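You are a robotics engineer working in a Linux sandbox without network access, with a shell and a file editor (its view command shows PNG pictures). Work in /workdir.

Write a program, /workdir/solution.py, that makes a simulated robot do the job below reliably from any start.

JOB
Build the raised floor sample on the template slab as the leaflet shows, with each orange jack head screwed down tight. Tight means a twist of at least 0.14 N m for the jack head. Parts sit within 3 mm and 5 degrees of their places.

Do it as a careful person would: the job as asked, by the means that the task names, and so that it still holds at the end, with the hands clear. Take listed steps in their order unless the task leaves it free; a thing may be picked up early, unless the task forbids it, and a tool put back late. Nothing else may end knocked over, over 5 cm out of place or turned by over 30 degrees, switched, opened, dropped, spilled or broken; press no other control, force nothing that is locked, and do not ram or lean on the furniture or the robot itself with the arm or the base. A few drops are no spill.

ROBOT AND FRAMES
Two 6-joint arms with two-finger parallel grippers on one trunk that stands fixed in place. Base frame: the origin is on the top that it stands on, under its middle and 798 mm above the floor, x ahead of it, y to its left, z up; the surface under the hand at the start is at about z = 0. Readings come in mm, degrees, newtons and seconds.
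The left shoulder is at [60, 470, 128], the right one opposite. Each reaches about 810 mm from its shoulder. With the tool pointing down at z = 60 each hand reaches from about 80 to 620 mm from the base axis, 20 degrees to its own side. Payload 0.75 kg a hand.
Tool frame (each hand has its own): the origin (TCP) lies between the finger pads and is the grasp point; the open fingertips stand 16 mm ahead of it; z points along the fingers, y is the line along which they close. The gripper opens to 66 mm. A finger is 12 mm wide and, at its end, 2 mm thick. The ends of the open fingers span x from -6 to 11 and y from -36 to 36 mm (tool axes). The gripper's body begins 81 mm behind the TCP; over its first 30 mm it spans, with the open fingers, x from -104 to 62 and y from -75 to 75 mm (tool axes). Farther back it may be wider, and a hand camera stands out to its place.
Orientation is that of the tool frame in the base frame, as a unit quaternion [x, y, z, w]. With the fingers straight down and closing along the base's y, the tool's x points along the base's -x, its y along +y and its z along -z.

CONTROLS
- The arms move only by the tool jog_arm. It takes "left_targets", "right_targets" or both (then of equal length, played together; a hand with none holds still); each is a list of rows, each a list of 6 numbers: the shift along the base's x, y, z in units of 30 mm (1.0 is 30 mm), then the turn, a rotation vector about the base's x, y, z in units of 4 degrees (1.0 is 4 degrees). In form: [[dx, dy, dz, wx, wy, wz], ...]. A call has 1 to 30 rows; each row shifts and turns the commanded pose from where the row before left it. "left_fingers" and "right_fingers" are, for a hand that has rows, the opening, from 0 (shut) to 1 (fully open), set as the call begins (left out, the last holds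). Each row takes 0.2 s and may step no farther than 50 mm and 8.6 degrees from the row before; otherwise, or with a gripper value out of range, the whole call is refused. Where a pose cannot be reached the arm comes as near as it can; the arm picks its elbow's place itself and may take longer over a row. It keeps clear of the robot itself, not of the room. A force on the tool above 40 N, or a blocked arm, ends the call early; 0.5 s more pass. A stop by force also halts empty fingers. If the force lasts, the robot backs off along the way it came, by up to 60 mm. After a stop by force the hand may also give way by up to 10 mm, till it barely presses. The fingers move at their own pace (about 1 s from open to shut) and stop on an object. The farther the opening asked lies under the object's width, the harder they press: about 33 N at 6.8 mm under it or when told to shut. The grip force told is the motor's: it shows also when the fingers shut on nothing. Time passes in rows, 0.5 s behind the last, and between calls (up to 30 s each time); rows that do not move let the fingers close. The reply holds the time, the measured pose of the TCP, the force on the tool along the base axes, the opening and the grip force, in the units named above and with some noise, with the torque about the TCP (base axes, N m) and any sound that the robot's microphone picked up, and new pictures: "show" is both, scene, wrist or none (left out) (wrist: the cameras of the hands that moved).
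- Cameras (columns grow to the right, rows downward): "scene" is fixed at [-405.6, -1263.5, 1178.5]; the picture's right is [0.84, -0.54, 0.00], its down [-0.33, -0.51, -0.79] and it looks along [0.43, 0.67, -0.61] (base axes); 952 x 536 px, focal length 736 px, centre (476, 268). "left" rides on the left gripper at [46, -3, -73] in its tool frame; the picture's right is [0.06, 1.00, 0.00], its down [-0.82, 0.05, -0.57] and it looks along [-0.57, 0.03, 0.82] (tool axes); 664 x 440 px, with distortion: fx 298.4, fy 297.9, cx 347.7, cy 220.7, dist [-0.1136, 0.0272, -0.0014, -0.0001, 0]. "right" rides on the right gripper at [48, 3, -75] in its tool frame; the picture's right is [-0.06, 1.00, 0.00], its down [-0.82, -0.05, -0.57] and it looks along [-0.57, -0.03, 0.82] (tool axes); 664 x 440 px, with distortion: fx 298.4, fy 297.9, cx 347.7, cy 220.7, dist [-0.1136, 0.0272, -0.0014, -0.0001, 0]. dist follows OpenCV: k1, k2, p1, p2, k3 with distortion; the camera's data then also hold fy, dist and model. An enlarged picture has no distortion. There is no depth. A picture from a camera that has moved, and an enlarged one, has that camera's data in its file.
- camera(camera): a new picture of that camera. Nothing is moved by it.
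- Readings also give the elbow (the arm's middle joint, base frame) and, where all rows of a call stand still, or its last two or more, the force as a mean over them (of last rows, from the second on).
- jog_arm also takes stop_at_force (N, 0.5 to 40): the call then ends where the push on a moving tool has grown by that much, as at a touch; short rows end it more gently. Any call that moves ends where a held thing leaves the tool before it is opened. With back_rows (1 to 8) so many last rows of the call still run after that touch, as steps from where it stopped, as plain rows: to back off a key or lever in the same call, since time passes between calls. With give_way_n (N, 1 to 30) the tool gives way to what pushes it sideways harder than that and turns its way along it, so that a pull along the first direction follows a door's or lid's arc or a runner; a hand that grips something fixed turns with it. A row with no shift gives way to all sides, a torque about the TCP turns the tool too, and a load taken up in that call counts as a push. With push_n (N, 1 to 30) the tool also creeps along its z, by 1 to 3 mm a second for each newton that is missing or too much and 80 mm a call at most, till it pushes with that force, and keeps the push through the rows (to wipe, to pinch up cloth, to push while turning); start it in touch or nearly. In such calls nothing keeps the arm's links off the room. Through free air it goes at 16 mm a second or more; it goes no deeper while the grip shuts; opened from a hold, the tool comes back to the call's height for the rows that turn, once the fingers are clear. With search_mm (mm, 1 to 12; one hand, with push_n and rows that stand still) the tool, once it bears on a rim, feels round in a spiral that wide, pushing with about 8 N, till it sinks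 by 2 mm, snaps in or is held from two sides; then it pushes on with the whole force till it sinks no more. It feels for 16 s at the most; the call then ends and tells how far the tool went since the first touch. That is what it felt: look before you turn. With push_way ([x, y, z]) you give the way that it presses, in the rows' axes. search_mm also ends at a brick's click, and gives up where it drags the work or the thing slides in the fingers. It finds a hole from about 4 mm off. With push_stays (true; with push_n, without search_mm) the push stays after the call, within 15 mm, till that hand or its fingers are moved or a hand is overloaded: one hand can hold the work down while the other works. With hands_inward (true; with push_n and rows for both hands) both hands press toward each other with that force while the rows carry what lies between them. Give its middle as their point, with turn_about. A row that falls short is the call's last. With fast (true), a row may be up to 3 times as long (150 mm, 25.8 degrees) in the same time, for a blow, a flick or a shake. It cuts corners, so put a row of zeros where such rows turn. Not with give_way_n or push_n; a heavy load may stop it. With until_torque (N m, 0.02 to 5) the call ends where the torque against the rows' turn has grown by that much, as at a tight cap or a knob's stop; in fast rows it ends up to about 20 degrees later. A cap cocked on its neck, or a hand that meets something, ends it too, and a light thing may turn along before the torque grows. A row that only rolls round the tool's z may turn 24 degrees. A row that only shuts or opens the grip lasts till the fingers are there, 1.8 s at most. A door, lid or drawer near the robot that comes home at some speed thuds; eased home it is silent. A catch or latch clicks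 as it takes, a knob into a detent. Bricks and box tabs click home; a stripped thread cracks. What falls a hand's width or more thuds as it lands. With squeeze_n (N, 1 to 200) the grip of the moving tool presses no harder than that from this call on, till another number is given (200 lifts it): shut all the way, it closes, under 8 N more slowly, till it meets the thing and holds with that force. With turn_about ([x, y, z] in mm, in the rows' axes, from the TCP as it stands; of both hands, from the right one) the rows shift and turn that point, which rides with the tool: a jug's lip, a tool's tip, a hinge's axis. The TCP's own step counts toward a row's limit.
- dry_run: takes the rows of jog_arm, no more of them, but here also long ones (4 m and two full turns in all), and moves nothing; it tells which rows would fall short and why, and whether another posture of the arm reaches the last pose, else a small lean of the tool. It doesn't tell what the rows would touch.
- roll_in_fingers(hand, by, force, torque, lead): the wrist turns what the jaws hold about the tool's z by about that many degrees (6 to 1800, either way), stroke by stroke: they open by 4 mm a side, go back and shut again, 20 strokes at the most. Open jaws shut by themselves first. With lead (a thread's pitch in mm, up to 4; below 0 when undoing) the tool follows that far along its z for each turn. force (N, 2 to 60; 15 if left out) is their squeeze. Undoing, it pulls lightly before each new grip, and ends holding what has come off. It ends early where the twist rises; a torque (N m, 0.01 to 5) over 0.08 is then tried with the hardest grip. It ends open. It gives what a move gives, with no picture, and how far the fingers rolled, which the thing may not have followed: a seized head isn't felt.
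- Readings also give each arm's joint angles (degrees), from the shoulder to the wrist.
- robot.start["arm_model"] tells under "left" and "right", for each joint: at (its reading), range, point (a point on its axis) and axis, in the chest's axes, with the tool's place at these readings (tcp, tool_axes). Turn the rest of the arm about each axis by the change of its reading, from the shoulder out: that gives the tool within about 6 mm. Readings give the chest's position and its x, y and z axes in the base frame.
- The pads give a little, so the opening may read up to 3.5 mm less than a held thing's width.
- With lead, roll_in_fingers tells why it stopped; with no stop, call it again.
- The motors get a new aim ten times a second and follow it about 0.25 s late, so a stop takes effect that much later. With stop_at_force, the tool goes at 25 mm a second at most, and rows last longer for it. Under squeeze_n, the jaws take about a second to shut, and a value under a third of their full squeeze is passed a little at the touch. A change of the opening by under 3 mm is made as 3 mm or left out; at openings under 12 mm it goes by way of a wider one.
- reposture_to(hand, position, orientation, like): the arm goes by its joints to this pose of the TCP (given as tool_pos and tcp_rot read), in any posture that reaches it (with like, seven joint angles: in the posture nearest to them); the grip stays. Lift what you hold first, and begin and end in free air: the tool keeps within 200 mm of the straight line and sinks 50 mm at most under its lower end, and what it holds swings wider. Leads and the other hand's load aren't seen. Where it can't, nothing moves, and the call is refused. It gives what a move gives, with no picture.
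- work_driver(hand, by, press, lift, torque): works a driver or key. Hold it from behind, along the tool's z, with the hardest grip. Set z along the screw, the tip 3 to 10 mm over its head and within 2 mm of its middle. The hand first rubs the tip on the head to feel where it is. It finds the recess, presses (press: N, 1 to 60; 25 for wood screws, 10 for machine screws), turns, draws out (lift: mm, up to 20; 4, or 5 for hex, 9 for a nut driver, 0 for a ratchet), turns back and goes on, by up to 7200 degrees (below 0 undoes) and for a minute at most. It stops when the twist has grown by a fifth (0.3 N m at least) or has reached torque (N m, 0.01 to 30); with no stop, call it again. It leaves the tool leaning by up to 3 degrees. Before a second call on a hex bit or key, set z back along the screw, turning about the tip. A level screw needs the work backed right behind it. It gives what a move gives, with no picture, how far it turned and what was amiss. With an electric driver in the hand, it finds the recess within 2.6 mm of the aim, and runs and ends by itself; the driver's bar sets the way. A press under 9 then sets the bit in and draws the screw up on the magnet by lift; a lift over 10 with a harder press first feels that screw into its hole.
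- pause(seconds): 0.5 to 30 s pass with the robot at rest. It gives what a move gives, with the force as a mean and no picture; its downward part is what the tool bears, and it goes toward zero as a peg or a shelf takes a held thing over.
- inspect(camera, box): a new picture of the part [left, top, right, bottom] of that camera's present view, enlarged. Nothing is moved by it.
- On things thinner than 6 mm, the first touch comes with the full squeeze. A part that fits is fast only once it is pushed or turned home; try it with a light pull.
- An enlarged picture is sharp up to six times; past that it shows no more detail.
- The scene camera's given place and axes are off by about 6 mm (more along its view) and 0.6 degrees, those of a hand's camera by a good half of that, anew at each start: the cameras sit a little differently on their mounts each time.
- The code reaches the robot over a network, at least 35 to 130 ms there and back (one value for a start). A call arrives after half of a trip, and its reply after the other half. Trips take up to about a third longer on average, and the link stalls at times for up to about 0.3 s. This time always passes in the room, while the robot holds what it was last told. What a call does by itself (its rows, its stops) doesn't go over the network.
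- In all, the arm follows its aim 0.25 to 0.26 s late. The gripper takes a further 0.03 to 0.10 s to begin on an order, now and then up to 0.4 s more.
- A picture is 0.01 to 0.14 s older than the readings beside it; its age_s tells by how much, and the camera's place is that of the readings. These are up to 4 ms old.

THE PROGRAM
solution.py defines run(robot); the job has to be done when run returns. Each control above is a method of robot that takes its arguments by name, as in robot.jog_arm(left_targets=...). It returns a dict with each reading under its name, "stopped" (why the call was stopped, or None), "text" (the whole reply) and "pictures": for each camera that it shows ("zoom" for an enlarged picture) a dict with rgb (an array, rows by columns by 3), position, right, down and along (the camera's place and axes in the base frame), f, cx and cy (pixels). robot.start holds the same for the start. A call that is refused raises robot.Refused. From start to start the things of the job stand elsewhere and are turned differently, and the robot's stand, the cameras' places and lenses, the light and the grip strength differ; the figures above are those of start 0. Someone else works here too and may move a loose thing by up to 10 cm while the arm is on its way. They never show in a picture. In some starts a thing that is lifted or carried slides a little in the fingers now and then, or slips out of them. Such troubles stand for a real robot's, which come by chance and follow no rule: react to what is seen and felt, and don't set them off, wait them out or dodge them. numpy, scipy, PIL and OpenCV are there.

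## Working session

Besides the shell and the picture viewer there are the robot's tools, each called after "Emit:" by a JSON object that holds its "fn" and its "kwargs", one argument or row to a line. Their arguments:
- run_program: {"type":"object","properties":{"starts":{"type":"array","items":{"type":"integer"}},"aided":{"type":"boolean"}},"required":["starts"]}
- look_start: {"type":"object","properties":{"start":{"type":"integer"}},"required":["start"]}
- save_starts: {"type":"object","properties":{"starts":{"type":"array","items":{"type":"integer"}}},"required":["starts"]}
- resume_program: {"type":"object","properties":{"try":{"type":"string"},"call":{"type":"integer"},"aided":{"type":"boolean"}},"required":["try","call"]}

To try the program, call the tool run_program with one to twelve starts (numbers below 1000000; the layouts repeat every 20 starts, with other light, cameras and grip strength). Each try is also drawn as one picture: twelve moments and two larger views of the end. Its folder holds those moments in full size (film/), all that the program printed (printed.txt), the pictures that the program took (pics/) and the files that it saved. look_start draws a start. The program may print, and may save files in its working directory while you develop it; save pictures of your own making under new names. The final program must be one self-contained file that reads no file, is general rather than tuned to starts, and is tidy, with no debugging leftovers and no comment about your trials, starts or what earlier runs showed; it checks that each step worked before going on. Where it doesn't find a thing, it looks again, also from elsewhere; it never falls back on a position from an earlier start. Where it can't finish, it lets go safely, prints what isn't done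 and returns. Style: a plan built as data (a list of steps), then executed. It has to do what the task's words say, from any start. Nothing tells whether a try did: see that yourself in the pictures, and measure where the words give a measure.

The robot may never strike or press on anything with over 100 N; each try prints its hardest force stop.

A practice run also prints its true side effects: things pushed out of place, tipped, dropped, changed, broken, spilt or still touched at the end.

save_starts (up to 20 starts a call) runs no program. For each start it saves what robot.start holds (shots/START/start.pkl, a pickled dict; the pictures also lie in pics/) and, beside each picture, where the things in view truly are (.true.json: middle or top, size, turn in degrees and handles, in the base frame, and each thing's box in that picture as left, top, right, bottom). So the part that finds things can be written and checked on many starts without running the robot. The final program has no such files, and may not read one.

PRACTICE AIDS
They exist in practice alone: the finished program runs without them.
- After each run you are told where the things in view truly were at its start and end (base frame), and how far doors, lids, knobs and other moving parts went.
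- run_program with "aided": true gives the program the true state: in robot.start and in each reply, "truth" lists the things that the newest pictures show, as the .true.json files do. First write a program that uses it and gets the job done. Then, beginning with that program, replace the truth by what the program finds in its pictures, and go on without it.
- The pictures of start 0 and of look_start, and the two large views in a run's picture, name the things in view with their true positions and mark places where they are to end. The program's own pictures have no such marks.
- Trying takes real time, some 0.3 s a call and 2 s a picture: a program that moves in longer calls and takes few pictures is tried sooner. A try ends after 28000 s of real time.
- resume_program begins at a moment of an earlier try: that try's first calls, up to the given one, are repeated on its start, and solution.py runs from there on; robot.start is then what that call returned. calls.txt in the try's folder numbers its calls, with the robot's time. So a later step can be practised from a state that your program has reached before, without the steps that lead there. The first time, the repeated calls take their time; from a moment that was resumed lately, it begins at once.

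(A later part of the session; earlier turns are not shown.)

```bash
cd /workdir && cat src/e_arm.py
```

```text
# ---------------------------------------------------------------- arms

UPPER_ARM, FOREARM, HAND = np.array([60.0, 0.0, 300.0]), 300.0, 200.0
JOINT_RANGE = np.array([(-172, 172), (-100, 67), (33, 164), (-172, 172), (12, 123), (-170, 170)], float)
DOWN, FULL_OPENING, ROW_UNITS = rot((0, 180, 0)), 66.0, np.array([30.0, 30, 30, 4, 4, 4])


def about_y(angle):
    return rot((0, angle, 0))


def about_z(angle):
    return rot((0, 0, angle))


def forward(q, shoulder):
    """The tool's pose at the joint angles q."""
    upper = about_z(q[0]) @ about_y(q[1])
    lower = upper @ about_y(q[2])
    hand = lower @ about_z(q[3]) @ about_y(q[4]) @ about_z(q[5])
    return pose(shoulder + upper @ UPPER_ARM + FOREARM * lower[:, 2] + HAND * hand[:, 2], hand)


def backward(T, shoulder):
    """Joint angles for a pose of the tool, elbow up; out of reach, those of the stretched arm."""
    wrist = T[:3, 3] - HAND * T[:3, 2] - shoulder
    upper, bend = norm(UPPER_ARM), np.degrees(np.arctan2(UPPER_ARM[0], UPPER_ARM[2]))
    span = min(norm(wrist), upper + FOREARM)
    at_shoulder, at_elbow = np.degrees(np.arccos(np.clip([
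        (upper ** 2 + span ** 2 - FOREARM ** 2) / (2 * upper * span),
        (upper ** 2 + FOREARM ** 2 - span ** 2) / (2 * upper * FOREARM)], -1, 1)))
    heading, slope = np.degrees([np.arctan2(wrist[1], wrist[0]), np.arctan2(norm(wrist[:2]), wrist[2])])
    q = [heading, slope - at_shoulder - bend, 180 - at_elbow + bend]
    R = (about_z(q[0]) @ about_y(q[1] + q[2])).T @ T[:3, :3]
    return np.r_[q, np.degrees([np.arctan2(R[1, 2], R[0, 2]), np.arccos(np.clip(R[2, 2], -1, 1)),
                                np.arctan2(R[2, 1], -R[2, 0])])]


def pointing(position, yaw=0.0, lean=0.0):
    """A tool pose with the fingers down; at yaw 0 the camera looks along x, and a lean lifts its view."""
    return pose(position, about_z(yaw) @ about_y(-lean) @ DOWN)


@dataclass
class Sighting:
    """Where the camera saw the slab at a reading of the tool, and how surely."""
    reading: np.ndarray
    slab: np.ndarray
    weight: np.ndarray


class Calibration:
    """How an arm differs from its readings: joint offsets, the place of its base, the camera's mount."""

    SPREAD = np.array([1.0, 1.0, 1.0, 4.0, 3.0, 4.0, 100, 100, 3, 0.5, 0.5, 10, 3.5, 3.5, 6.0, 0.4, 0.4, 0.4])

    def __init__(self, values, shoulder, mount):
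        self.values, self.shoulder, self.offsets = values, shoulder, values[:6]
        self.base, self.camera = motion(values[6:12], shoulder), mount @ pose(values[12:15], rot(values[15:]))

    def tool(self, reading):
        return self.base @ forward(backward(reading, self.shoulder) + self.offsets, self.shoulder)

    def joints(self, T):
        return backward(inv(self.base) @ T, self.shoulder) - self.offsets


class Arm:
    """One arm with its camera. Poses are true ones: the calibration turns them into readings and back."""

    def __init__(self, robot, name):
        self.robot, self.name, self.side = robot, name, 1 if name == "left" else -1
        self.shoulder = np.array([60.0, 470.0 * self.side, 128.0])
        self.take(robot.start)
        self.aim, self.lens = self.reading, robot.start["pictures"][name]
        self.mount = inv(self.reading) @ View(self.lens).T
        self.forget()

    def forget(self):
        self.model = Calibration(np.zeros(len(Calibration.SPREAD)), self.shoulder, self.mount)
        self.sightings, self.fingertips, self.gains = [], None, np.ones(3)

    def take(self, reply):
        turn = Rotation.from_quat(reply[self.name + "_tcp_rot"]).as_matrix()
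        self.reading = pose(reply[self.name + "_tool_pos"], turn)
        self.opening, self.thrust = reply[self.name + "_grip_width"], reply[self.name + "_wrist_force"][2]
        self.reply = reply

    @property
    def tool(self):
        return self.model.tool(self.reading)

    @property
    def command(self):
        return self.model.tool(self.aim)

    def leeway(self, T):
        """How far the joint nearest to its limit stays from it; below zero the pose is out of reach."""
        q = self.model.joints(T)
        return float(min((q - JOINT_RANGE[:, 0]).min(), (JOINT_RANGE[:, 1] - q).min()))

    def within_reach(self, T):
        """The pose, drawn toward the shoulder as far as it takes to reach it."""
        toward = unit((self.shoulder - T[:3, 3] + HAND * T[:3, 2]) * (1, 1, 0))
        for _ in range(60):
            if self.model.joints(T)[2] > JOINT_RANGE[2, 0] + 2:
                break
            T = shifted(T, 4 * toward)
        return T

    def readings(self, start, goal, pace):
        """Readings on the straight way from one to the true goal, the wrist rolling the way its joint allows."""
        ends = [start, forward(self.model.joints(goal), self.shoulder)]
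        rolls = [backward(T, self.shoulder)[5] for T in ends]
        first, last = (T[:3, :3] @ about_z(-roll) for T, roll in zip(ends, rolls))
        swing, shift = rotvec(last @ first.T), ends[1][:3, 3] - start[:3, 3]
        for count in itertools.count(max(1, int(np.ceil(norm(shift) / pace)))):
            way = [pose(start[:3, 3] + s * shift, rot(swing * s) @ first @ about_z(np.interp(s, (0, 1), rolls)))
                   for s in np.linspace(0, 1, count + 1)]
            if max(norm(difference(b, a)[3:]) for a, b in zip(way, way[1:])) <= min(8.4, 1 + pace / 4):
                return way[1:]

    def jog(self, steps, opening=None):
        """Shift and turn the command by these steps, one to a row."""
        options = {} if opening is None else {self.name + "_fingers": float(np.clip(opening / FULL_OPENING, 0, 1))}
        for first in range(0, len(steps), 30):
            some = np.array(steps[first:first + 30], float)
            self.take(self.robot.jog_arm(**{self.name + "_targets": (some / ROW_UNITS).tolist()}, **options))
            if self.reply["stopped"] or any("out of reach" in key for key in self.reply):
                self.aim = self.reading
                raise Mishap(f"the {self.name} arm stopped: {self.reply['stopped'] or 'out of reach'}")
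            for step in some:
                self.aim = nudged(self.aim, step)

    def move(self, *poses, pace=45.0, rest=0, opening=None):
        """Go through the poses in straight lines, pace mm to a row."""
        way = [self.aim]
        for T in poses:
            way += self.readings(way[-1], T, pace)
        self.jog([difference(b, a) for a, b in zip(way, way[1:])] + [np.zeros(6)] * rest, opening)

    def grip(self, opening):
        self.jog([np.zeros(6)], opening)

    def rise(self, height):
        self.move(*(self.within_reach(raised(self.command, h)) for h in (height / 2, height)), pace=14, rest=1)

    def descend(self, goal):
        """Come down on the goal through free air in stages, making up for the lag that each one shows."""
        bias = np.zeros(6)
        for height in (38, 20, 8, 0, 0, 0):
            self.move(nudged(raised(goal, height), bias), pace=9)
            miss = difference(self.tool, raised(goal, height))
            if height < 30 and miss[2] > 6 and self.thrust > 8:
                raise Mishap("the fingers met something")
            if height == 0 and miss[2] < 1.2:
                break
            bias -= 0.8 * np.clip(miss, -10, 10)

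    def lower(self, goal, rim, push, lever=30.0):
        """Feel down toward the goal, steering while above the rim, till the tool bears with the push.

        The lever is how far from the tool the aim matters. Tells how far above the goal it has stopped.
        """
        bias, free, dawdles = difference(self.command, goal) * (0, 0, 1, 0, 0, 0), [], 0
        self.move(self.within_reach(nudged(goal, bias)), pace=20)
        for _ in range(60):
            miss = difference(self.tool, goal)
            above = miss[2] - rim
            if above > 2 and self.thrust < 6 or not free:
                free.append(self.thrust)
            if self.thrust - np.median(free[-6:]) > push + 4 * (above > 3) or miss[2] < -4:
                break
            step = np.clip((above - 4) / 3, 2, 7)
            if above > -1:
                bias -= np.clip(miss, -3, 3) * (0.7, 0.7, 0, 0.5, 0.5, 0.5)
                if above < 5 and norm(miss[:2]) + lever * np.radians(abs(miss[5])) > 1.3 and dawdles < 6:
                    step, dawdles = 0.7, dawdles + 1
            bias[2] -= step
            self.move(nudged(goal, bias), pace=8)
        return miss[2]

    def roll(self, by, torque):
        """Turn what lies between the fingers along its thread; tells how far, and whether it bore the torque."""
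        self.take(self.robot.roll_in_fingers(hand=self.name, by=by, force=15, torque=torque, lead=THREAD_PITCH))
        self.aim, reply = self.reading, self.reply
        if self.opening < FULL_OPENING - 4:
            self.grip(FULL_OPENING)
        return abs(reply.get("fingers rolled", 0)), "torque asked for" in (reply["stopped"] or "")

    def look(self, focus=None, radius=0.0):
        """A view from the hand: all it sees, or enlarged to a ball of that radius around the focus."""
        size = np.array(self.lens["rgb"].shape[1::-1])
        centre, half = size / 2, size / 2
        if focus is not None:
            local = apply(inv(self.tool @ self.model.camera), focus)
            half = size / 2 * np.clip(self.lens["f"] * radius / local[2] / (size[1] / 2), 0.2, 1)
            centre = (self.lens["cx"], self.lens["cy"]) + self.lens["f"] * local[:2] / local[2]
            centre = np.clip(centre, half, size - half)
        box = [int(round(v)) for v in np.r_[centre - half, centre + half]]
        return self.view_of(self.robot.inspect(camera=self.name, box=box)["pictures"]["zoom"])

    def view_of(self, picture):
        view = View(picture, self.gains)
        view.reading, view.T = self.reading, self.tool @ self.model.camera
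        view.blind = [(finger_cover(self.opening), inv(self.model.camera))]
        return view

    def balance(self, view):
        """Set the camera's colour gains so that the grey fingers look grey."""
        pixels = np.mgrid[8:view.size[0]:8, 8:view.size[1]:8].reshape(2, -1).T
        fingers = [(finger_wedges(self.opening, 70, -1.5), view.T @ inv(self.model.camera))]
        colours = view.sample(pixels[cast(fingers, view.eye, view.rays(pixels))[3] >= 0][None])[0]
        gains = self.gains * COLOURS[FINGER] / (np.median(colours, axis=0) + 1)
        self.gains = gains / gains.mean()

    def sight_fingers(self, view):
        """Find the open fingertips before the light slab; this ties the camera to the hand."""
        tips = finger_wedges(self.opening, 22)
        for tip in tips:
            tip.lines = [line for line in tip.lines if max(line[0][2], line[1][2]) > FINGERTIP[2] - 1]
        behind = [([box((-300, 300), (-300, 300), (100, 110), PINE, False)], np.eye(4))]
        view.T, view.blind = self.mount, []
        found = fit([view], [(tips, np.eye(4))], behind, [4, 4, 7, 0.4, 0.4, 0.4], view.eye, 10)
        if found.support > 0.4:
            self.fingertips = apply(inv(self.mount) @ found.M, FINGERTIP)
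        return found

    def sight_slab(self, view, slab, others, doubt):
        """Fit the slab in a view whose camera may be turned by doubt degrees, starting from many such turns."""
        bodies, read, reach = [(SLAB.solids, slab)], view.T, 3 + 0.035 * norm(view.eye - slab[:3, 3])

        def fitted(camera, spread, pivot, reach):
            view.T = camera
            found = fit([view], bodies, others, np.repeat(spread, 3), pivot, reach)
            return found, inv(found.M) @ camera

        turns = itertools.product(np.arange(-doubt, doubt + 1, 3), repeat=2)
        rough = [fitted(read @ pose(rotation=rot((*turn, 0))), (6, 2), read[:3, 3], reach)[1] for turn in turns]
        _, camera = max((fitted(T, (20, 5), slab[:3, 3], 4) for T in rough), key=lambda pair: pair[0].support)
        found, camera = fitted(camera, (20, 5), slab[:3, 3], 3)
        covariance = np.linalg.inv(found.information + 1e-3 * np.eye(6)) + np.diag(np.square([0.2] * 3 + [0.06] * 3))
        return Sighting(view.reading, inv(camera) @ slab, np.linalg.cholesky(np.linalg.inv(covariance)).T), found

    def calibrate(self, slab):
        """Find the calibration that agrees with the sightings, dropping those that the others speak against."""
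        def misfit(values):
            model = Calibration(values, self.shoulder, self.mount)
            terms = [s.weight @ difference(model.tool(s.reading) @ model.camera @ s.slab, slab) for s in self.sightings]
            if self.fingertips is not None:
                terms.append((apply(model.camera, self.fingertips) - FINGERTIP) / 0.4)
            return np.concatenate([values / Calibration.SPREAD] + terms)

        best = least_squares(misfit, self.model.values, method="lm")
        self.model = Calibration(best.x, self.shoulder, self.mount)
        misses = np.linalg.norm(best.fun[len(best.x):][:6 * len(self.sightings)].reshape(-1, 6), axis=1)
        if len(misses) > 4 and misses.max() > 5:
            del self.sightings[misses.argmax()]
            self.calibrate(slab)
```

```bash
cd /workdir && cat src/h_job.py
```

```text
# ---------------------------------------------------------------- the job

# Poses of a hand as x, y (from the slab, y toward its own side), z, yaw (toward the other side) and lean.
OVERVIEWS = [(350, 330, 330, 90, 0), (300, 200, 330, 60, 0), (420, 250, 300, 110, 10)]
GAUGING = [(-15, 130, 150, 90, 8), (-15, 130, 150, 15, 8), (-15, 130, 150, 150, 8), (-75, 170, 210, 50, 0),
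           (-115, 130, 120, 40, 20), (55, 150, 130, 110, 10)]
SURVEYS = ([(115, 280, 290, 0, 0), (-45, 330, 320, 0, 0), (45, 560, 330, 90, 0), (45, 410, 330, 90, 0)],
           [(0, 250, 330, 90, 0), (-70, 80, 300, 10, 0), (-110, 250, 300, 0, -10), (130, 450, 300, 0, 10),
            (120, 480, 300, 140, 0), (45, 660, 330, 90, 0)])
PARKING = (230, 430, 300, 20, 0)

TIGHT, ATTEMPTS, TIME_LIMIT = 0.24, 9, 3000


@dataclass
class Step:
    action: str
    kind: Kind = SLAB
    place: tuple = None

    def __str__(self):
        return f"{self.action} {self.kind.name}" + (f" at {self.place[:2]}" if self.place else "")


PLAN = ([Step("gauge")]
        + [Step("set", FOOT, (x, y, 0)) for y in (95, -95) for x in (60, -60)]
        + [Step(action, HEAD, (x, y, 0)) for y in (-95, 95) for x in (60, -60) for action in ("set", "screw")]
        + [Step("set", BATTEN, (x, 0, 90)) for x in (60, -60)]
        + [Step("set", BOARD, (0, y, 0)) for y in (28.5, -28.5)]
        + [Step("check", BOARD, (0, 28.5, 0))])


def open_places(site, kind):
    return [step.place for step in PLAN if step.action == "set" and step.kind is kind and not site.at(kind, step.place)]


def stance(arm, spot, origin=np.eye(4)):
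    x, y, z, yaw, lean = spot
    return arm.within_reach(pointing((origin[0, 3] + x, origin[1, 3] + arm.side * y, z), -arm.side * yaw, lean))


def stepped_back(tool, kind):
    """The pose from which the camera sees the near end of a long part, too."""
    return shifted(tool, unit(tool[:3, 0] * (1, 1, 0)) * 80 * kind.long)


@dataclass
class Hold:
    """A part in a hand, with its pose in the tool frame."""
    arm: Arm
    part: Part
    T: np.ndarray

    def follow(self):
        self.part.T = self.arm.tool @ self.T


class Builder:
    def __init__(self, robot):
        self.arms, self.mishaps = [Arm(robot, "right"), Arm(robot, "left")], (Mishap, robot.Refused)
        self.site, self.hold, self.goal = None, None, None
        self.busy, self.surveys = list(self.arms), list(SURVEYS)

    @property
    def time(self):
        return max(arm.reply["time_s"] for arm in self.arms)

    @property
    def busy_first(self):
        return sorted(self.arms, key=lambda arm: arm not in self.busy)

    # ---- getting about

    def travel(self, arm, goal, opening=None):
        """Take the hand and its load to the goal over all that is in the way, with the other hand parked."""
        for other in [other for other in self.busy if other is not arm]:
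            self.park(other)
        self.busy, self.goal = [arm], goal
        self.fly(arm, goal, opening)

    def park(self, arm):
        self.fly(arm, stance(arm, PARKING), FULL_OPENING)

    def fly(self, arm, goal, opening):
        start, top = arm.tool, 140.0
        load = self.hold if self.hold and self.hold.arm is arm else None
        if self.site:
            points = [HAND_BODY, finger_points(arm.opening)]
            if load:
                points.append(apply(load.T, lattice(*zip(load.part.kind.corners.min(0), load.part.kind.corners.max(0)))))
            relief, points = Relief(self.site.bodies(load and load.part), 15.0), np.vstack(points)
            relief.heights = np.maximum(relief.heights, CLUTTER_HEIGHT - 10)
            way = [start] + [arm.model.tool(reading) for reading in arm.readings(arm.reading, goal, 15)]
            top = max(T[2, 3] + HEADROOM - relief.clearance(apply(T, points)) for T in way)
        poses = []
        if norm(difference(goal, start) * (1, 1, 0, 2, 2, 2)) > 25:
            rise, fall = top + 10 - start[2, 3], top - goal[2, 3]
            poses += [raised(start, height) for height in (30, rise) if 0 < height <= rise]
            poses += [raised(goal, max(fall, 15))]
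        arm.move(*map(arm.within_reach, poses + [goal]), pace=35 if load else 45, rest=1, opening=opening)

    # ---- finding things

    def find_slab(self, arm):
        """A view of the slab from a hand whose errors aren't known yet, and the slab's pose by that view."""
        mat = [([box(*TABLE.T, (0, MAT_HEIGHT), TEAL, False)], np.eye(4))]
        for spot in OVERVIEWS:
            self.travel(arm, stance(arm, spot), FULL_OPENING)
            arm.balance(arm.look())
            view = arm.look()
            for find in search(view, SLAB, [], mat, np.array([(200.0, -320.0), (520.0, 320.0)]), 2, least=0.3):
                slab = levelled(SLAB.like(find.T, np.eye(4)), MAT_HEIGHT + SLAB_HEIGHT)
                sighting, found = arm.sight_slab(view, slab, mat, 6)
                if found.support > 0.55 and found.count > 40:
                    return sighting, slab
        raise Mishap("the slab isn't found")

    def gauge(self, _step):
        """Calibrate both arms on the slab, which also fixes where the slab is."""
        self.site = slab = None
        for arm in self.arms:
            arm.forget()
            sighting, seen = self.find_slab(arm)
            slab = seen if slab is None else slab
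            arm.sightings.append(sighting)
            for spot in GAUGING:
                slab = self.adjust(arm, slab)
                self.travel(arm, stance(arm, spot, slab))
                if arm.fingertips is None:
                    arm.sight_fingers(arm.look(apply(arm.tool, FINGERTIP), 34))
                    arm.calibrate(slab)
                sighting, found = arm.sight_slab(arm.look(), slab, [(GROUND, slab)], 6 if len(arm.sightings) < 3 else 3)
                if found.support > 0.55:
                    arm.sightings.append(sighting)
            slab = self.adjust(arm, slab)
            if len(arm.sightings) < 5 or arm.fingertips is None:
                raise Mishap(f"the {arm.name} camera didn't see the slab or the fingers well enough")
        self.site = Site(slab)

    def adjust(self, arm, slab):
        """Calibrate an arm; the first arm's base says where the slab is."""
        arm.calibrate(slab)
        if arm is self.arms[0]:
            slab = levelled(inv(arm.model.base) @ slab, slab[2, 3])
            arm.calibrate(slab)
        return slab

    def survey(self, spots):
        """Look over the table with both hands and list the parts that are still missing."""
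        site, finds = self.site, []

        def missing(kind):
            return len(site.loose(kind)) < len(open_places(site, kind))

        for arm in self.busy_first:
            for spot in spots:
                self.travel(arm, stance(arm, spot, site.slab.T), FULL_OPENING)
                view = arm.look()
                for kind in filter(missing, LAYERS[1:]):
                    finds += [(find, view.eye) for find in site.search(view, kind, view.eye + 60 * view.T[:3, 2], 380, 4)]
        for find, eye in sorted(finds, key=lambda pair: -site.credit(pair[0])):
            if missing(find.kind) and site.credit(find) > 0.55:
                site.parts.append(Part(find.kind, find.T, find.middle - eye))

    def spot(self, arm, part, half, least):
        """Look for a part around where it was; tells whether it is seen."""
        view = arm.look()
        finds = [find for find in self.site.search(view, part.kind, part.middle, half, 3, part)
                 if find.score > least and find.support > 0.45 or find.support > 0.65]
        if finds:
            best = max(finds, key=lambda find: find.score + find.support - norm(find.middle - part.middle) / 1000)
            part.T, part.sight = part.kind.like(best.T, part.T), best.middle - view.eye
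        return bool(finds)

    def refind(self, arm, part):
        """Look for a part from higher up and from two sides; one that isn't seen is struck off the list."""
        heading = np.degrees(np.arctan2(*(part.middle - arm.shoulder)[1::-1]))
        for yaw in (heading, -arm.side * 100):
            position = np.r_[part.middle[:2], 270] - about_z(yaw) @ (60, 0, 0)
            self.travel(arm, arm.within_reach(pointing(position, yaw)), FULL_OPENING)
            if self.spot(arm, part, 230, 0.58):
                return
        self.site.parts.remove(part)
        self.site.phantoms.append(part.middle)
        raise Mishap(f"a {part.kind.name} isn't where it was")

    # ---- setting parts

    def choose(self, kind, place):
        """The way to bring a part to the place, or else to lay one so that it can be brought."""
        site = self.site
        places = [place] + [other for other in open_places(site, kind) if other != place]
        while len(site.loose(kind)) < len(places) and self.surveys:
            self.survey(self.surveys.pop(0))
        if len(site.loose(kind)) >= len(places):
            self.surveys = list(SURVEYS)
        if not site.loose(kind):
            raise Mishap(f"no {kind.name} is found")
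        way = allot(site, self.arms, kind, places)
        if way.part.toppled:
            way = righting(site, self.arms, way.part)
        elif way.cost == np.inf:
            way = shifting(site, self.arms, way.part)
        if way.cost == np.inf:
            self.refind(min(self.arms, key=lambda arm: norm(arm.shoulder - way.part.middle)), way.part)
            raise Mishap(f"no hand can take the {kind.name}")
        return way

    def fetch(self, kind, place):
        """Take a part for the place, looking at it from close by first."""
        for _ in range(9):
            way = self.choose(kind, place)
            arm, part = way.arm, way.part
            before = way.pick @ inv(way.grip)
            self.travel(arm, raised(way.pick, HOVER), opening_for(kind))
            if not self.spot(arm, part, 130, 0.5):
                self.site.failures.append(way.pick)
                self.refind(arm, part)
                continue
            now = kind.like(part.T, before)
            if norm(difference(now, before)) < 12:
                self.take(arm, part, now @ way.grip)
                if way.put is not None:
                    return way
                self.set_down()
        raise Mishap(f"the {kind.name} doesn't stay in one place")

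    def take(self, arm, part, tool):
        arm.descend(tool)
        arm.grip(0)
        if abs(arm.opening - part.kind.width) > 4:
            raise Mishap(f"the fingers missed the {part.kind.name}")
        T = inv(arm.tool) @ part.T
        T[1, 3] -= apply(T, (0, 0, part.kind.hold))[1]
        self.hold = Hold(arm, part, T)
        arm.rise(36)
        if part.kind.long:
            self.examine(arm.look())

    def examine(self, view):
        """See how the part lies in the fingers, where it may have slid or swung; tells whether it is seen."""
        hold, kind = self.hold, self.hold.part.kind
        hold.follow()
        tool, others = hold.arm.tool, self.site.bodies(hold.part)
        T, support = refit(view, kind, hold.part.T, others, 2, 3, 3, 5)
        if support < 0.62:
            guesses = [tool @ pose((0, 0, slide), about_y(swing)) @ hold.T for slide in (0, 8) for swing in (-9, 0, 9)]
            T, support = max([(T, support + 0.08)] + [refit(view, kind, guess, others, 4, 6, 3, 10) for guess in guesses],
                             key=lambda pair: pair[1])
        if support > 0.5:
            hold.T, hold.part.T = inv(tool) @ T, T
        return support > 0.5

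    def insert(self, way, place):
        """Bring the held part into its seat, measuring part and seat in one picture before each try."""
        arm, hold, kind = way.arm, self.hold, way.part.kind
        turned = way.put @ inv(way.grip)
        hold.T = kind.like(hold.T, inv(way.grip))
        aside = (self.site.slab.T[:3, 3] - turned[:3, 3]) * (1, 1, 0) * kind.long
        for _ in range(4):
            self.travel(arm, stepped_back(shifted(turned, aside + UP * (kind.depth + 28)) @ inv(hold.T), kind))
            view = arm.look()
            if not self.examine(view):
                raise Mishap(f"the {kind.name} has shifted in the fingers")
            correction = self.site.locate(view, hold.part)
            tool = inv(correction) @ kind.like(self.site.seat(kind, place), turned) @ inv(hold.T)
            left = arm.lower(tool, kind.depth, kind.push, max(kind.sockets[-1][0], 30))
            if left < kind.drop and (left < 3 or not self.examine(arm.look()) or tilt_of(hold.part.T) < 2.5):
                return
            arm.rise(kind.depth + 36)
        raise Mishap(f"the {kind.name} doesn't go into its seat")

    def release(self):
        arm, part = self.hold.arm, self.hold.part
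        self.hold.follow()
        self.hold = None
        arm.move(raised(arm.command, 4))
        arm.grip(part.kind.width + part.kind.slack)
        arm.rise(HOVER)

    def measure(self, arm, part, *guesses):
        """Find a part on the slab from where the hand is, starting from these poses; tells whether it is seen."""
        before, view = self.site.slab.T, arm.look()
        view.T = self.site.locate(view, part) @ view.T
        slide, others = self.site.slab.T @ inv(before), self.site.bodies(part)
        T, support = max((refit(view, part.kind, slide @ T, others, 3, 2, 2, 6) for T in guesses), key=lambda pair: pair[1])
        if support > 0.45:
            part.T = part.kind.like(T, part.T)
        return support > 0.45

    def press(self, part):
        """Push a part that sticks on its pegs down with the shut fingers, toward its higher end."""
        kind = part.kind
        along = kind.sockets[-1][0] * np.clip(np.degrees(part.T[2, 0]) / 2, -0.7, 0.7)
        top = apply(part.T, (along, 0, kind.solids[0].corners[:, 2].max()))
        arm, tool = reaching(self.site, self.busy_first, part, top + UP * FINGERTIP[2], 35)
        tool = pose(top, tool[:3, :3]) @ pose(-FINGERTIP)
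        self.travel(arm, raised(tool, 30), 0)
        arm.grip(0)
        arm.lower(raised(tool, -kind.depth), kind.depth, 12)
        arm.rise(45)

    def settle(self, part, place):
        """See whether a part sits in its place, pressing a long one home if it sticks."""
        kind, arm, part.place = part.kind, part.way.arm, None
        for tries in range(4):
            if kind.long or tries:
                self.travel(arm, stepped_back(raised(part.way.put, HOVER + 10 * tries), kind), FULL_OPENING)
            seat = kind.like(self.site.seat(kind, place), part.T)
            if not self.measure(arm, part, seat, part.T):
                continue
            miss = difference(part.T, kind.like(self.site.seat(kind, place), part.T))
            if norm(miss[:2]) > 3.5 or abs(miss[5]) > 3.5:
                return False
            if miss[2] < 2 and tilt_of(part.T) < (1.5 if kind.long else 4):
                part.place = place
                return True
            if not kind.long or tries == 3:
                return False
            self.press(part)
        return False

    def set(self, step):
        """Bring a part to its place and see that it sits there."""
        way = self.fetch(step.kind, step.place)
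        way.part.way = way
        self.insert(way, step.place)
        self.release()
        if not self.calm(self.settle, way.part, step.place):
            raise Mishap(f"the {step.kind.name} doesn't sit in its place")

    def check(self, step):
        """See that a part still sits in its place, and set it again if it doesn't."""
        part = self.site.at(step.kind, step.place)
        if not (part and self.calm(self.settle, part, step.place)):
            self.set(step)

    def screw(self, step):
        """Screw a jack head down till it bears the torque twice running, and see that it has gone the whole way."""
        part = self.site.at(HEAD, step.place)
        arm, tool = reaching(self.site, self.busy_first, part, apply(part.T, (0, 0, HEAD.hold)), 6)

        def home():
            return raised(self.site.seat(HEAD, step.place), -THREAD_LENGTH)

        def thread_left():
            self.travel(arm, raised(tool, HOVER - 8), FULL_OPENING)
            if not self.measure(arm, part, *(raised(home(), share * THREAD_LENGTH) for share in (0, 0.5, 1))):
                raise Mishap("the jack head isn't seen in its place")
            return part.T[2, 3] - home()[2, 3]

        left, streak = thread_left(), 0
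        for _ in range(10):
            grasp = pose(apply(home(), (0, 0, HEAD.hold + max(left, 0) - 5)), tool[:3, :3])
            arm.descend(HEAD.like(grasp, arm.tool))
            turned, tight = arm.roll(720, TIGHT)
            left, streak = left - turned / 360 * THREAD_PITCH, streak + 1 if tight else 0
            if streak == 2:
                break
        arm.rise(HOVER)
        if thread_left() > 2.5 or streak < 2:
            raise Mishap("the jack head isn't down tight")

    # ---- mishaps

    def recover(self):
        """Free the hand that was at work, and find what it had again."""
        arm, hold = self.busy[0], self.hold
        if hold and abs(arm.opening - hold.part.kind.width) < 5:
            return self.set_down()
        self.hold = None
        if hold:
            hold.follow()
            self.site.let_fall(hold.part)
        arm.grip(arm.opening + 2 * GAP)
        arm.rise(HOVER)
        if hold:
            self.refind(arm, hold.part)

    def set_down(self):
        """Put the held part on the mat."""
        arm, part = self.hold.arm, self.hold.part
        self.hold.follow()
        cost, tool = setting_down(self.site, arm, part, self.hold.T)
        if cost == np.inf:
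            tool = raised(arm.tool, -Relief(self.site.bodies(part)).clearance(apply(part.T, part.kind.corners)))
        self.travel(arm, raised(tool, 28))
        arm.lower(raised(tool, -6), 6, 3.5)
        self.release()

    def attempt(self, step):
        """Do a step, with a few more tries after mishaps; tells whether it is done."""
        if self.site:
            self.site.failures.clear()
        for tries in range(ATTEMPTS):
            try:
                if tries:
                    self.recover()
                getattr(self, step.action)(step)
                return True
            except self.mishaps as mishap:
                self.heed(mishap)
            if self.time > TIME_LIMIT:
                break
        self.calm(self.recover)
        return False

    def calm(self, action, *arguments):
        """Do an action, and again if it meets a mishap."""
        for _ in range(3):
            try:
                return action(*arguments)
            except self.mishaps as mishap:
                self.heed(mishap)

    def heed(self, mishap):
        print(mishap)
        self.surveys = list(SURVEYS)
        if self.site:
            self.site.failures.append(self.goal)


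def run(robot):
    builder = Builder(robot)
    for index, step in enumerate(PLAN):
        if not builder.attempt(step):
            print("Not done: " + "; ".join(map(str, PLAN[index:])))
            break
    for arm in builder.busy_first:
        builder.calm(builder.park, arm)
```

```bash
cd /workdir && cat src/a_geom.py src/b_solid.py src/c_parts.py
```

```text
"""Builds the raised floor sample: feet into the slab, heads into the feet, battens, floorboards.

The hand cameras do the measuring. Solid models of the parts are fitted to the edges in their
pictures; the slab serves as the gauge against which each arm's readings are corrected.
Lengths are in mm, angles in degrees, poses are 4 x 4 matrices in the base frame.
"""
import itertools
from dataclasses import dataclass

import cv2
import numpy as np
from scipy import ndimage
from scipy.optimize import least_squares, linear_sum_assignment
from scipy.spatial import ConvexHull
from scipy.spatial.transform import Rotation


class Mishap(Exception):
    """A step did not go as it should; it may be tried again."""


# ---------------------------------------------------------------- poses

UP = np.array([0.0, 0.0, 1.0])


def rot(vector):
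    """Rotation matrix of a rotation vector in degrees."""
    return cv2.Rodrigues(np.radians(np.array(vector, float)))[0]


def rotvec(matrix):
    return np.degrees(Rotation.from_matrix(matrix[:3, :3]).as_rotvec())


def pose(position=(0, 0, 0), rotation=np.eye(3)):
    result = np.eye(4)
    result[:3, :3], result[:3, 3] = rotation, position
    return result


def flat(x, y, z, yaw=0.0):
    return pose((x, y, z), rot((0, 0, yaw)))


def inv(T):
    return pose(-T[:3, :3].T @ T[:3, 3], T[:3, :3].T)


def apply(T, points):
    return np.asarray(points, float) @ T[:3, :3].T + T[:3, 3]


def shifted(T, offset):
    return pose(T[:3, 3] + offset, T[:3, :3])


def raised(T, height):
    return shifted(T, UP * height)


def motion(step, pivot):
    """The shift step[:3] together with the turn step[3:] about the pivot."""
    R = rot(step[3:])
    return pose(pivot + step[:3] - R @ pivot, R)


def nudged(T, step):
    return motion(step, T[:3, 3]) @ T


def difference(A, B):
    """The shift and the turn that lead from pose B to pose A."""
    return np.r_[A[:3, 3] - B[:3, 3], rotvec(A[:3, :3] @ B[:3, :3].T)]


def norm(vector):
    return float(np.linalg.norm(vector))


def unit(vectors):
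    return vectors / np.maximum(np.linalg.norm(vectors, axis=-1, keepdims=True), 1e-9)


def yaw_of(T):
    return float(np.degrees(np.arctan2(T[1, 0], T[0, 0])))


def tilt_of(T):
    return float(np.degrees(np.arccos(np.clip(T[2, 2], -1, 1))))


def wrap(angle, period=360.0):
    return (angle + period / 2) % period - period / 2


# ---------------------------------------------------------------- solid models

PINE, CONCRETE, TEAL, BENCH, ORANGE, WALNUT, BLACK, HOLE, FINGER, UNKNOWN = range(10)
COLOURS = np.array([(205, 168, 112), (150, 142, 135), (75, 115, 110), (140, 80, 45), (215, 85, 40),
                    (145, 88, 52), (42, 41, 43), (28, 20, 12), (36, 33, 32), (100, 100, 100)], float)


class Block:
    """A convex solid, given by its corners."""

    def __init__(self, corners, material, edges=True):
        self.corners = corners = np.asarray(corners, float)
        hull = ConvexHull(corners)
        planes = np.unique(hull.equations.round(5) + 0.0, axis=0)
        self.normals, self.offsets, self.material = planes[:, :3], planes[:, 3], material
        self.centre = (corners.min(0) + corners.max(0)) / 2
        self.radius = np.linalg.norm(corners - self.centre, axis=1).max()
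        on = np.abs(corners @ self.normals.T + self.offsets) < 0.01
        self.lines = [(corners[i], corners[j]) for i, j in itertools.combinations(hull.vertices, 2)
                      if edges and (on[i] & on[j]).sum() >= 2]

    def hit(self, eye, rays):
        """Distance along each ray to the surface (inf for a miss), and the normal there."""
        slope = rays @ self.normals.T
        t = -(self.normals @ eye + self.offsets) / np.where(np.abs(slope) < 1e-9, 1e-9, slope)
        enter = np.where(slope <= -1e-9, t, -np.inf)
        near, far = enter.max(1), np.where(slope > -1e-9, t, np.inf).min(1)
        return np.where((near < far) & (near > 0), near, np.inf), self.normals[enter.argmax(1)]

    def outline(self, eye, pitch):
        return [line_samples(a, b, eye, pitch) for a, b in self.lines]


class Round:
    """An upright cylinder."""

    def __init__(self, x, y, r, z0, z1, material, edges=True):
        self.axis, self.r, self.z, self.material, self.edges = np.array([x, y], float), r, (z0, z1), material, edges
        self.centre, self.radius = np.array([x, y, (z0 + z1) / 2]), np.hypot(r, (z1 - z0) / 2)
        self.corners = np.array([(x + r * np.cos(a), y + r * np.sin(a), z) for a in np.arange(16) * np.pi / 8
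                                 for z in self.z])

    def hit(self, eye, rays):
        o, d = eye[:2] - self.axis, rays[:, :2]
        a, b = np.maximum((d * d).sum(1), 1e-12), d @ o
        square = b * b - a * (o @ o - self.r ** 2)
        root = np.sqrt(np.maximum(square, 0))
        ends = (np.array(self.z) - eye[2]) / np.where(np.abs(rays[:, 2:]) < 1e-9, 1e-9, rays[:, 2:])
        side, cap = (-b - root) / a, ends.min(1)
        near, far = np.maximum(side, cap), np.minimum((-b + root) / a, ends.max(1))
        radial = np.c_[(o + side[:, None] * d) / self.r, np.zeros(len(d))]
        normal = np.where((side > cap)[:, None], radial, -np.sign(rays[:, 2:]) * UP)
        return np.where((square > 0) & (near < far) & (near > 0), near, np.inf), normal

    def outline(self, eye, pitch):
        if not self.edges:
            return []
        count = int(np.clip(2 * np.pi * self.r / (pitch * norm(eye - self.centre)), 16, 160))
        angle = np.arange(count) * 2 * np.pi / count
        ring, along = np.c_[np.cos(angle), np.sin(angle)], np.c_[-np.sin(angle), np.cos(angle), np.zeros(count)]
        tall = self.z[1] - self.z[0] > 1
        curves = [(np.c_[self.axis + self.r * ring, np.full(count, z)], along) for z in self.z[0 if tall else 1:]]
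        o = eye[:2] - self.axis
        if tall and norm(o) > self.r:
            for side in (-1, 1):
                a = np.arctan2(o[1], o[0]) + side * np.arccos(self.r / norm(o))
                foot = self.axis + self.r * np.array([np.cos(a), np.sin(a)])
                curves.append(line_samples(np.r_[foot, self.z[0]], np.r_[foot, self.z[1]], eye, pitch))
        return curves


def box(x, y, z, material, edges=True):
    return Block(list(itertools.product(x, y, z)), material, edges)


def line_samples(a, b, eye, pitch):
    """Points on a line, evenly spread as seen from the eye, and its direction at each."""
    da, db = norm(a - eye), norm(b - eye)
    count = int(np.clip(norm((a - eye) / da - (b - eye) / db) / pitch + 0.5, 0, 300))
    s = (np.arange(count) + 0.5) / max(count, 1)
    s = s * da / (s * da + (1 - s) * db)
    return a + s[:, None] * (b - a), np.tile(unit(b - a), (count, 1))


def cast(scene, eye, rays):
    """What each unit ray meets first in a list of (solids, pose): distance, material, normal, list index."""
    depth, material = np.full(len(rays), np.inf), np.full(len(rays), UNKNOWN)
    normal, owner = np.zeros((len(rays), 3)), np.full(len(rays), -1)
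    for index, (solids, T) in enumerate(scene):
        local_eye, local_rays = apply(inv(T), eye), rays @ T[:3, :3]
        for solid in solids:
            to = solid.centre - local_eye
            clear = to @ to - solid.radius ** 2
            some = np.flatnonzero(local_rays @ to > np.sqrt(clear)) if clear > 0 else np.arange(len(rays))
            if len(some):
                t, n = solid.hit(local_eye, local_rays[some])
                nearer = t < depth[some]
                some = some[nearer]
                depth[some], material[some], owner[some] = t[nearer], solid.material, index
                normal[some] = n[nearer] @ T[:3, :3].T
    return depth, material, normal, owner


# Each model stands on z = 0 with its long side along x; the slab's origin is the middle of its top.
POCKETS = [(x, y) for x in (-60.0, 60.0) for y in (-95.0, 95.0)]
POCKET_DEPTH, POCKET_HALF, SLAB_HEIGHT, MAT_HEIGHT = 6.0, 30.65, 26.0, 9.0
FINGERTIP = np.array([4.1, 0.0, 15.7])


def slab_solids(length=138.9, width=103.85):
    xs = np.array([-width, -60 - POCKET_HALF, -60 + POCKET_HALF, 60 - POCKET_HALF, 60 + POCKET_HALF, width])
    ys = np.array([-length, -95 - POCKET_HALF, -95 + POCKET_HALF, 95 - POCKET_HALF, 95 + POCKET_HALF, length])
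    z = (-POCKET_DEPTH, 0)
    return ([box((-105, 105), (-140, 140), (-SLAB_HEIGHT, -POCKET_DEPTH), CONCRETE)]
            + [box(x, (-length, length), z, PINE) for x in xs.reshape(3, 2)]
            + [box(x, y, z, PINE) for x in xs[1:5].reshape(2, 2) for y in ys.reshape(3, 2)])


def hole(x, r, z):
    return Round(x, 0, r, z - 0.05, z + 0.02, HOLE)


def finger_wedges(opening, length, margin=0.0):
    """The ends of both fingers in the tool frame, grown by the margin."""
    return [Block([(x, side * (opening / 2 + y), FINGERTIP[2] + margin - back) for back in (0, length)
                   for x in (FINGERTIP[0] - 4.9 - 0.17 * back - margin, FINGERTIP[0] + 4.9 + 0.255 * back + margin)
                   for y in (-margin, 1.85 + 0.265 * back + margin)], FINGER) for side in (-1, 1)]


def finger_cover(opening, margin=2.0):
    """Solids that cover all that the hand's camera sees of the fingers."""
    return finger_wedges(opening, 84, margin) + [
        Block([(x + margin, side * (opening / 2 + y), z) for y in (-margin, 30)
               for x, z in ((18, -30), (27, -42), (35, -54), (31, -68), (0, -68))], FINGER) for side in (-1, 1)]


@dataclass(eq=False)
class Kind:
    """A kind of thing: how it looks, how it may lie, how it is held and how it joins the others."""
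    name: str
    solids: list
    material: int
    symmetry: float             # a turn about its own z that leaves it as it was
    face: float                 # the height of its broadest outline
    tumbles: tuple = ()         # turns that bring it from upright into its other resting poses
    width: float = 0.0          # between the fingers
    hold: float = 0.0           # the height at which it is taken ...
    pad: tuple = (0, 0, 0)      # ... by this point of the fingers
    offsets: tuple = (0,)       # how far from its middle it may be taken
    lean: float = 45.0          # how far the hand may lean over it
    steady: float = 10.0        # the tilt from which it falls back on its base
    depth: float = 0.0          # how far it slides into its seat
    push: float = 3.5           # the force at which it counts as down
    drop: float = 2.0           # how much of that may be left when the fingers open
    slack: float = 15.0         # how much wider they open then
    sockets: tuple = ((0, 0, 0),)   # its points that come to lie on pegs of the layer below
    pegs: tuple = ()

    def __post_init__(self):
        self.corners = np.vstack([solid.corners for solid in self.solids])
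        self.middle = (self.corners.min(0) + self.corners.max(0)) / 2
        self.core = np.vstack([self.middle + 0.35 * (self.corners - self.middle), self.middle])
        self.radius = np.linalg.norm(self.corners - self.middle, axis=1).max()
        self.turns = [flat(0, 0, 0, yaw) for yaw in np.arange(0, 360, self.symmetry)]
        self.round, self.long = self.symmetry < 90, self.symmetry > 90

    def resting(self, tumble=(0, 0, 0), yaw=0.0):
        """Its pose when it lies on z = 0 with its middle over the origin."""
        R = rot((0, 0, yaw)) @ rot(tumble)
        return pose(np.r_[-(R @ self.middle)[:2], -(self.corners @ R[2]).min()], R)

    def like(self, T, other):
        """Of the poses that look the same as T, the one turned most like the other."""
        R = T[:3, :3].T @ other[:3, :3]
        angle = np.degrees(np.arctan2(R[1, 0] - R[0, 1], R[0, 0] + R[1, 1]))
        return T @ flat(0, 0, 0, angle if self.round else angle - wrap(angle, self.symmetry))


SLAB = Kind("slab", slab_solids(), PINE, symmetry=180, face=SLAB_HEIGHT,
            pegs=tuple((x, y, -POCKET_DEPTH) for x, y in POCKETS))
FOOT = Kind("jack foot", [box((-30, 30), (-30, 30), (0, 4), BLACK), Round(0, 0, 21, 4, 39.8, BLACK),
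                          hole(0, 15.2, 39.8)],
            BLACK, symmetry=90, face=10, tumbles=((0, 104, 0),),
            width=41, hold=26, steady=35, depth=POCKET_DEPTH, pegs=((0, 0, 33),))
HEAD = Kind("jack head", [Round(0, 0, 13.3, 1, 20.5, ORANGE), Round(0, 0, 26, 20.5, 34, ORANGE),
                          Round(0, 0, 6, 34, 49, ORANGE)],
            ORANGE, symmetry=30, face=28, tumbles=((0, 57, 0), (0, 90, 0), (0, 138, 0)),
            width=51.5, hold=27, depth=7, drop=2.5, pegs=((0, 0, 34),))
BATTEN = Kind("batten", [box((-125, 125), (-18, 18), (0, 29.6), PINE), hole(-95, 6.75, 29.6), hole(95, 6.75, 29.6),
                         Round(-28.5, 0, 4, 29.6, 42.6, PINE, False), Round(28.5, 0, 4, 29.6, 42.6, PINE, False)],
              PINE, symmetry=180, face=22, tumbles=((90, 0, 0),),
              width=35.5, hold=17, pad=(2, 0, 4), offsets=(0, -15), lean=30, depth=18, push=7, drop=3,
              sockets=((-95, 0, 0), (95, 0, 0)), pegs=((-28.5, 0, 30), (28.5, 0, 30)))
BOARD = Kind("floorboard", [box((-88, 88), (-27.5, 27.5), (0, 14.6), WALNUT), hole(-60, 4.4, 14.6), hole(60, 4.4, 14.6)],
             WALNUT, symmetry=180, face=12,
             width=54, hold=11, pad=(4, 0, 12), offsets=(0, -15, -30), lean=38, depth=14, push=5, drop=10, slack=7,
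             sockets=((-60, 0, 0), (60, 0, 0)))
LAYERS = [SLAB, FOOT, HEAD, BATTEN, BOARD]
THREAD_PITCH, THREAD_LENGTH = 4.0, 12.4

# What the slab lies on and the leaflet that stands behind it, in the slab's frame.
GROUND = [box((-150, 450), (-430, 430), (-35, -26), TEAL), box((-400, 900), (-700, 900), (-60, -35), BENCH, False)]
LEAFLET = [box((243 + 0.4 * z, 440), (-210, 210), (-26, z - 6), UNKNOWN, False) for z in range(0, 260, 20)]
```

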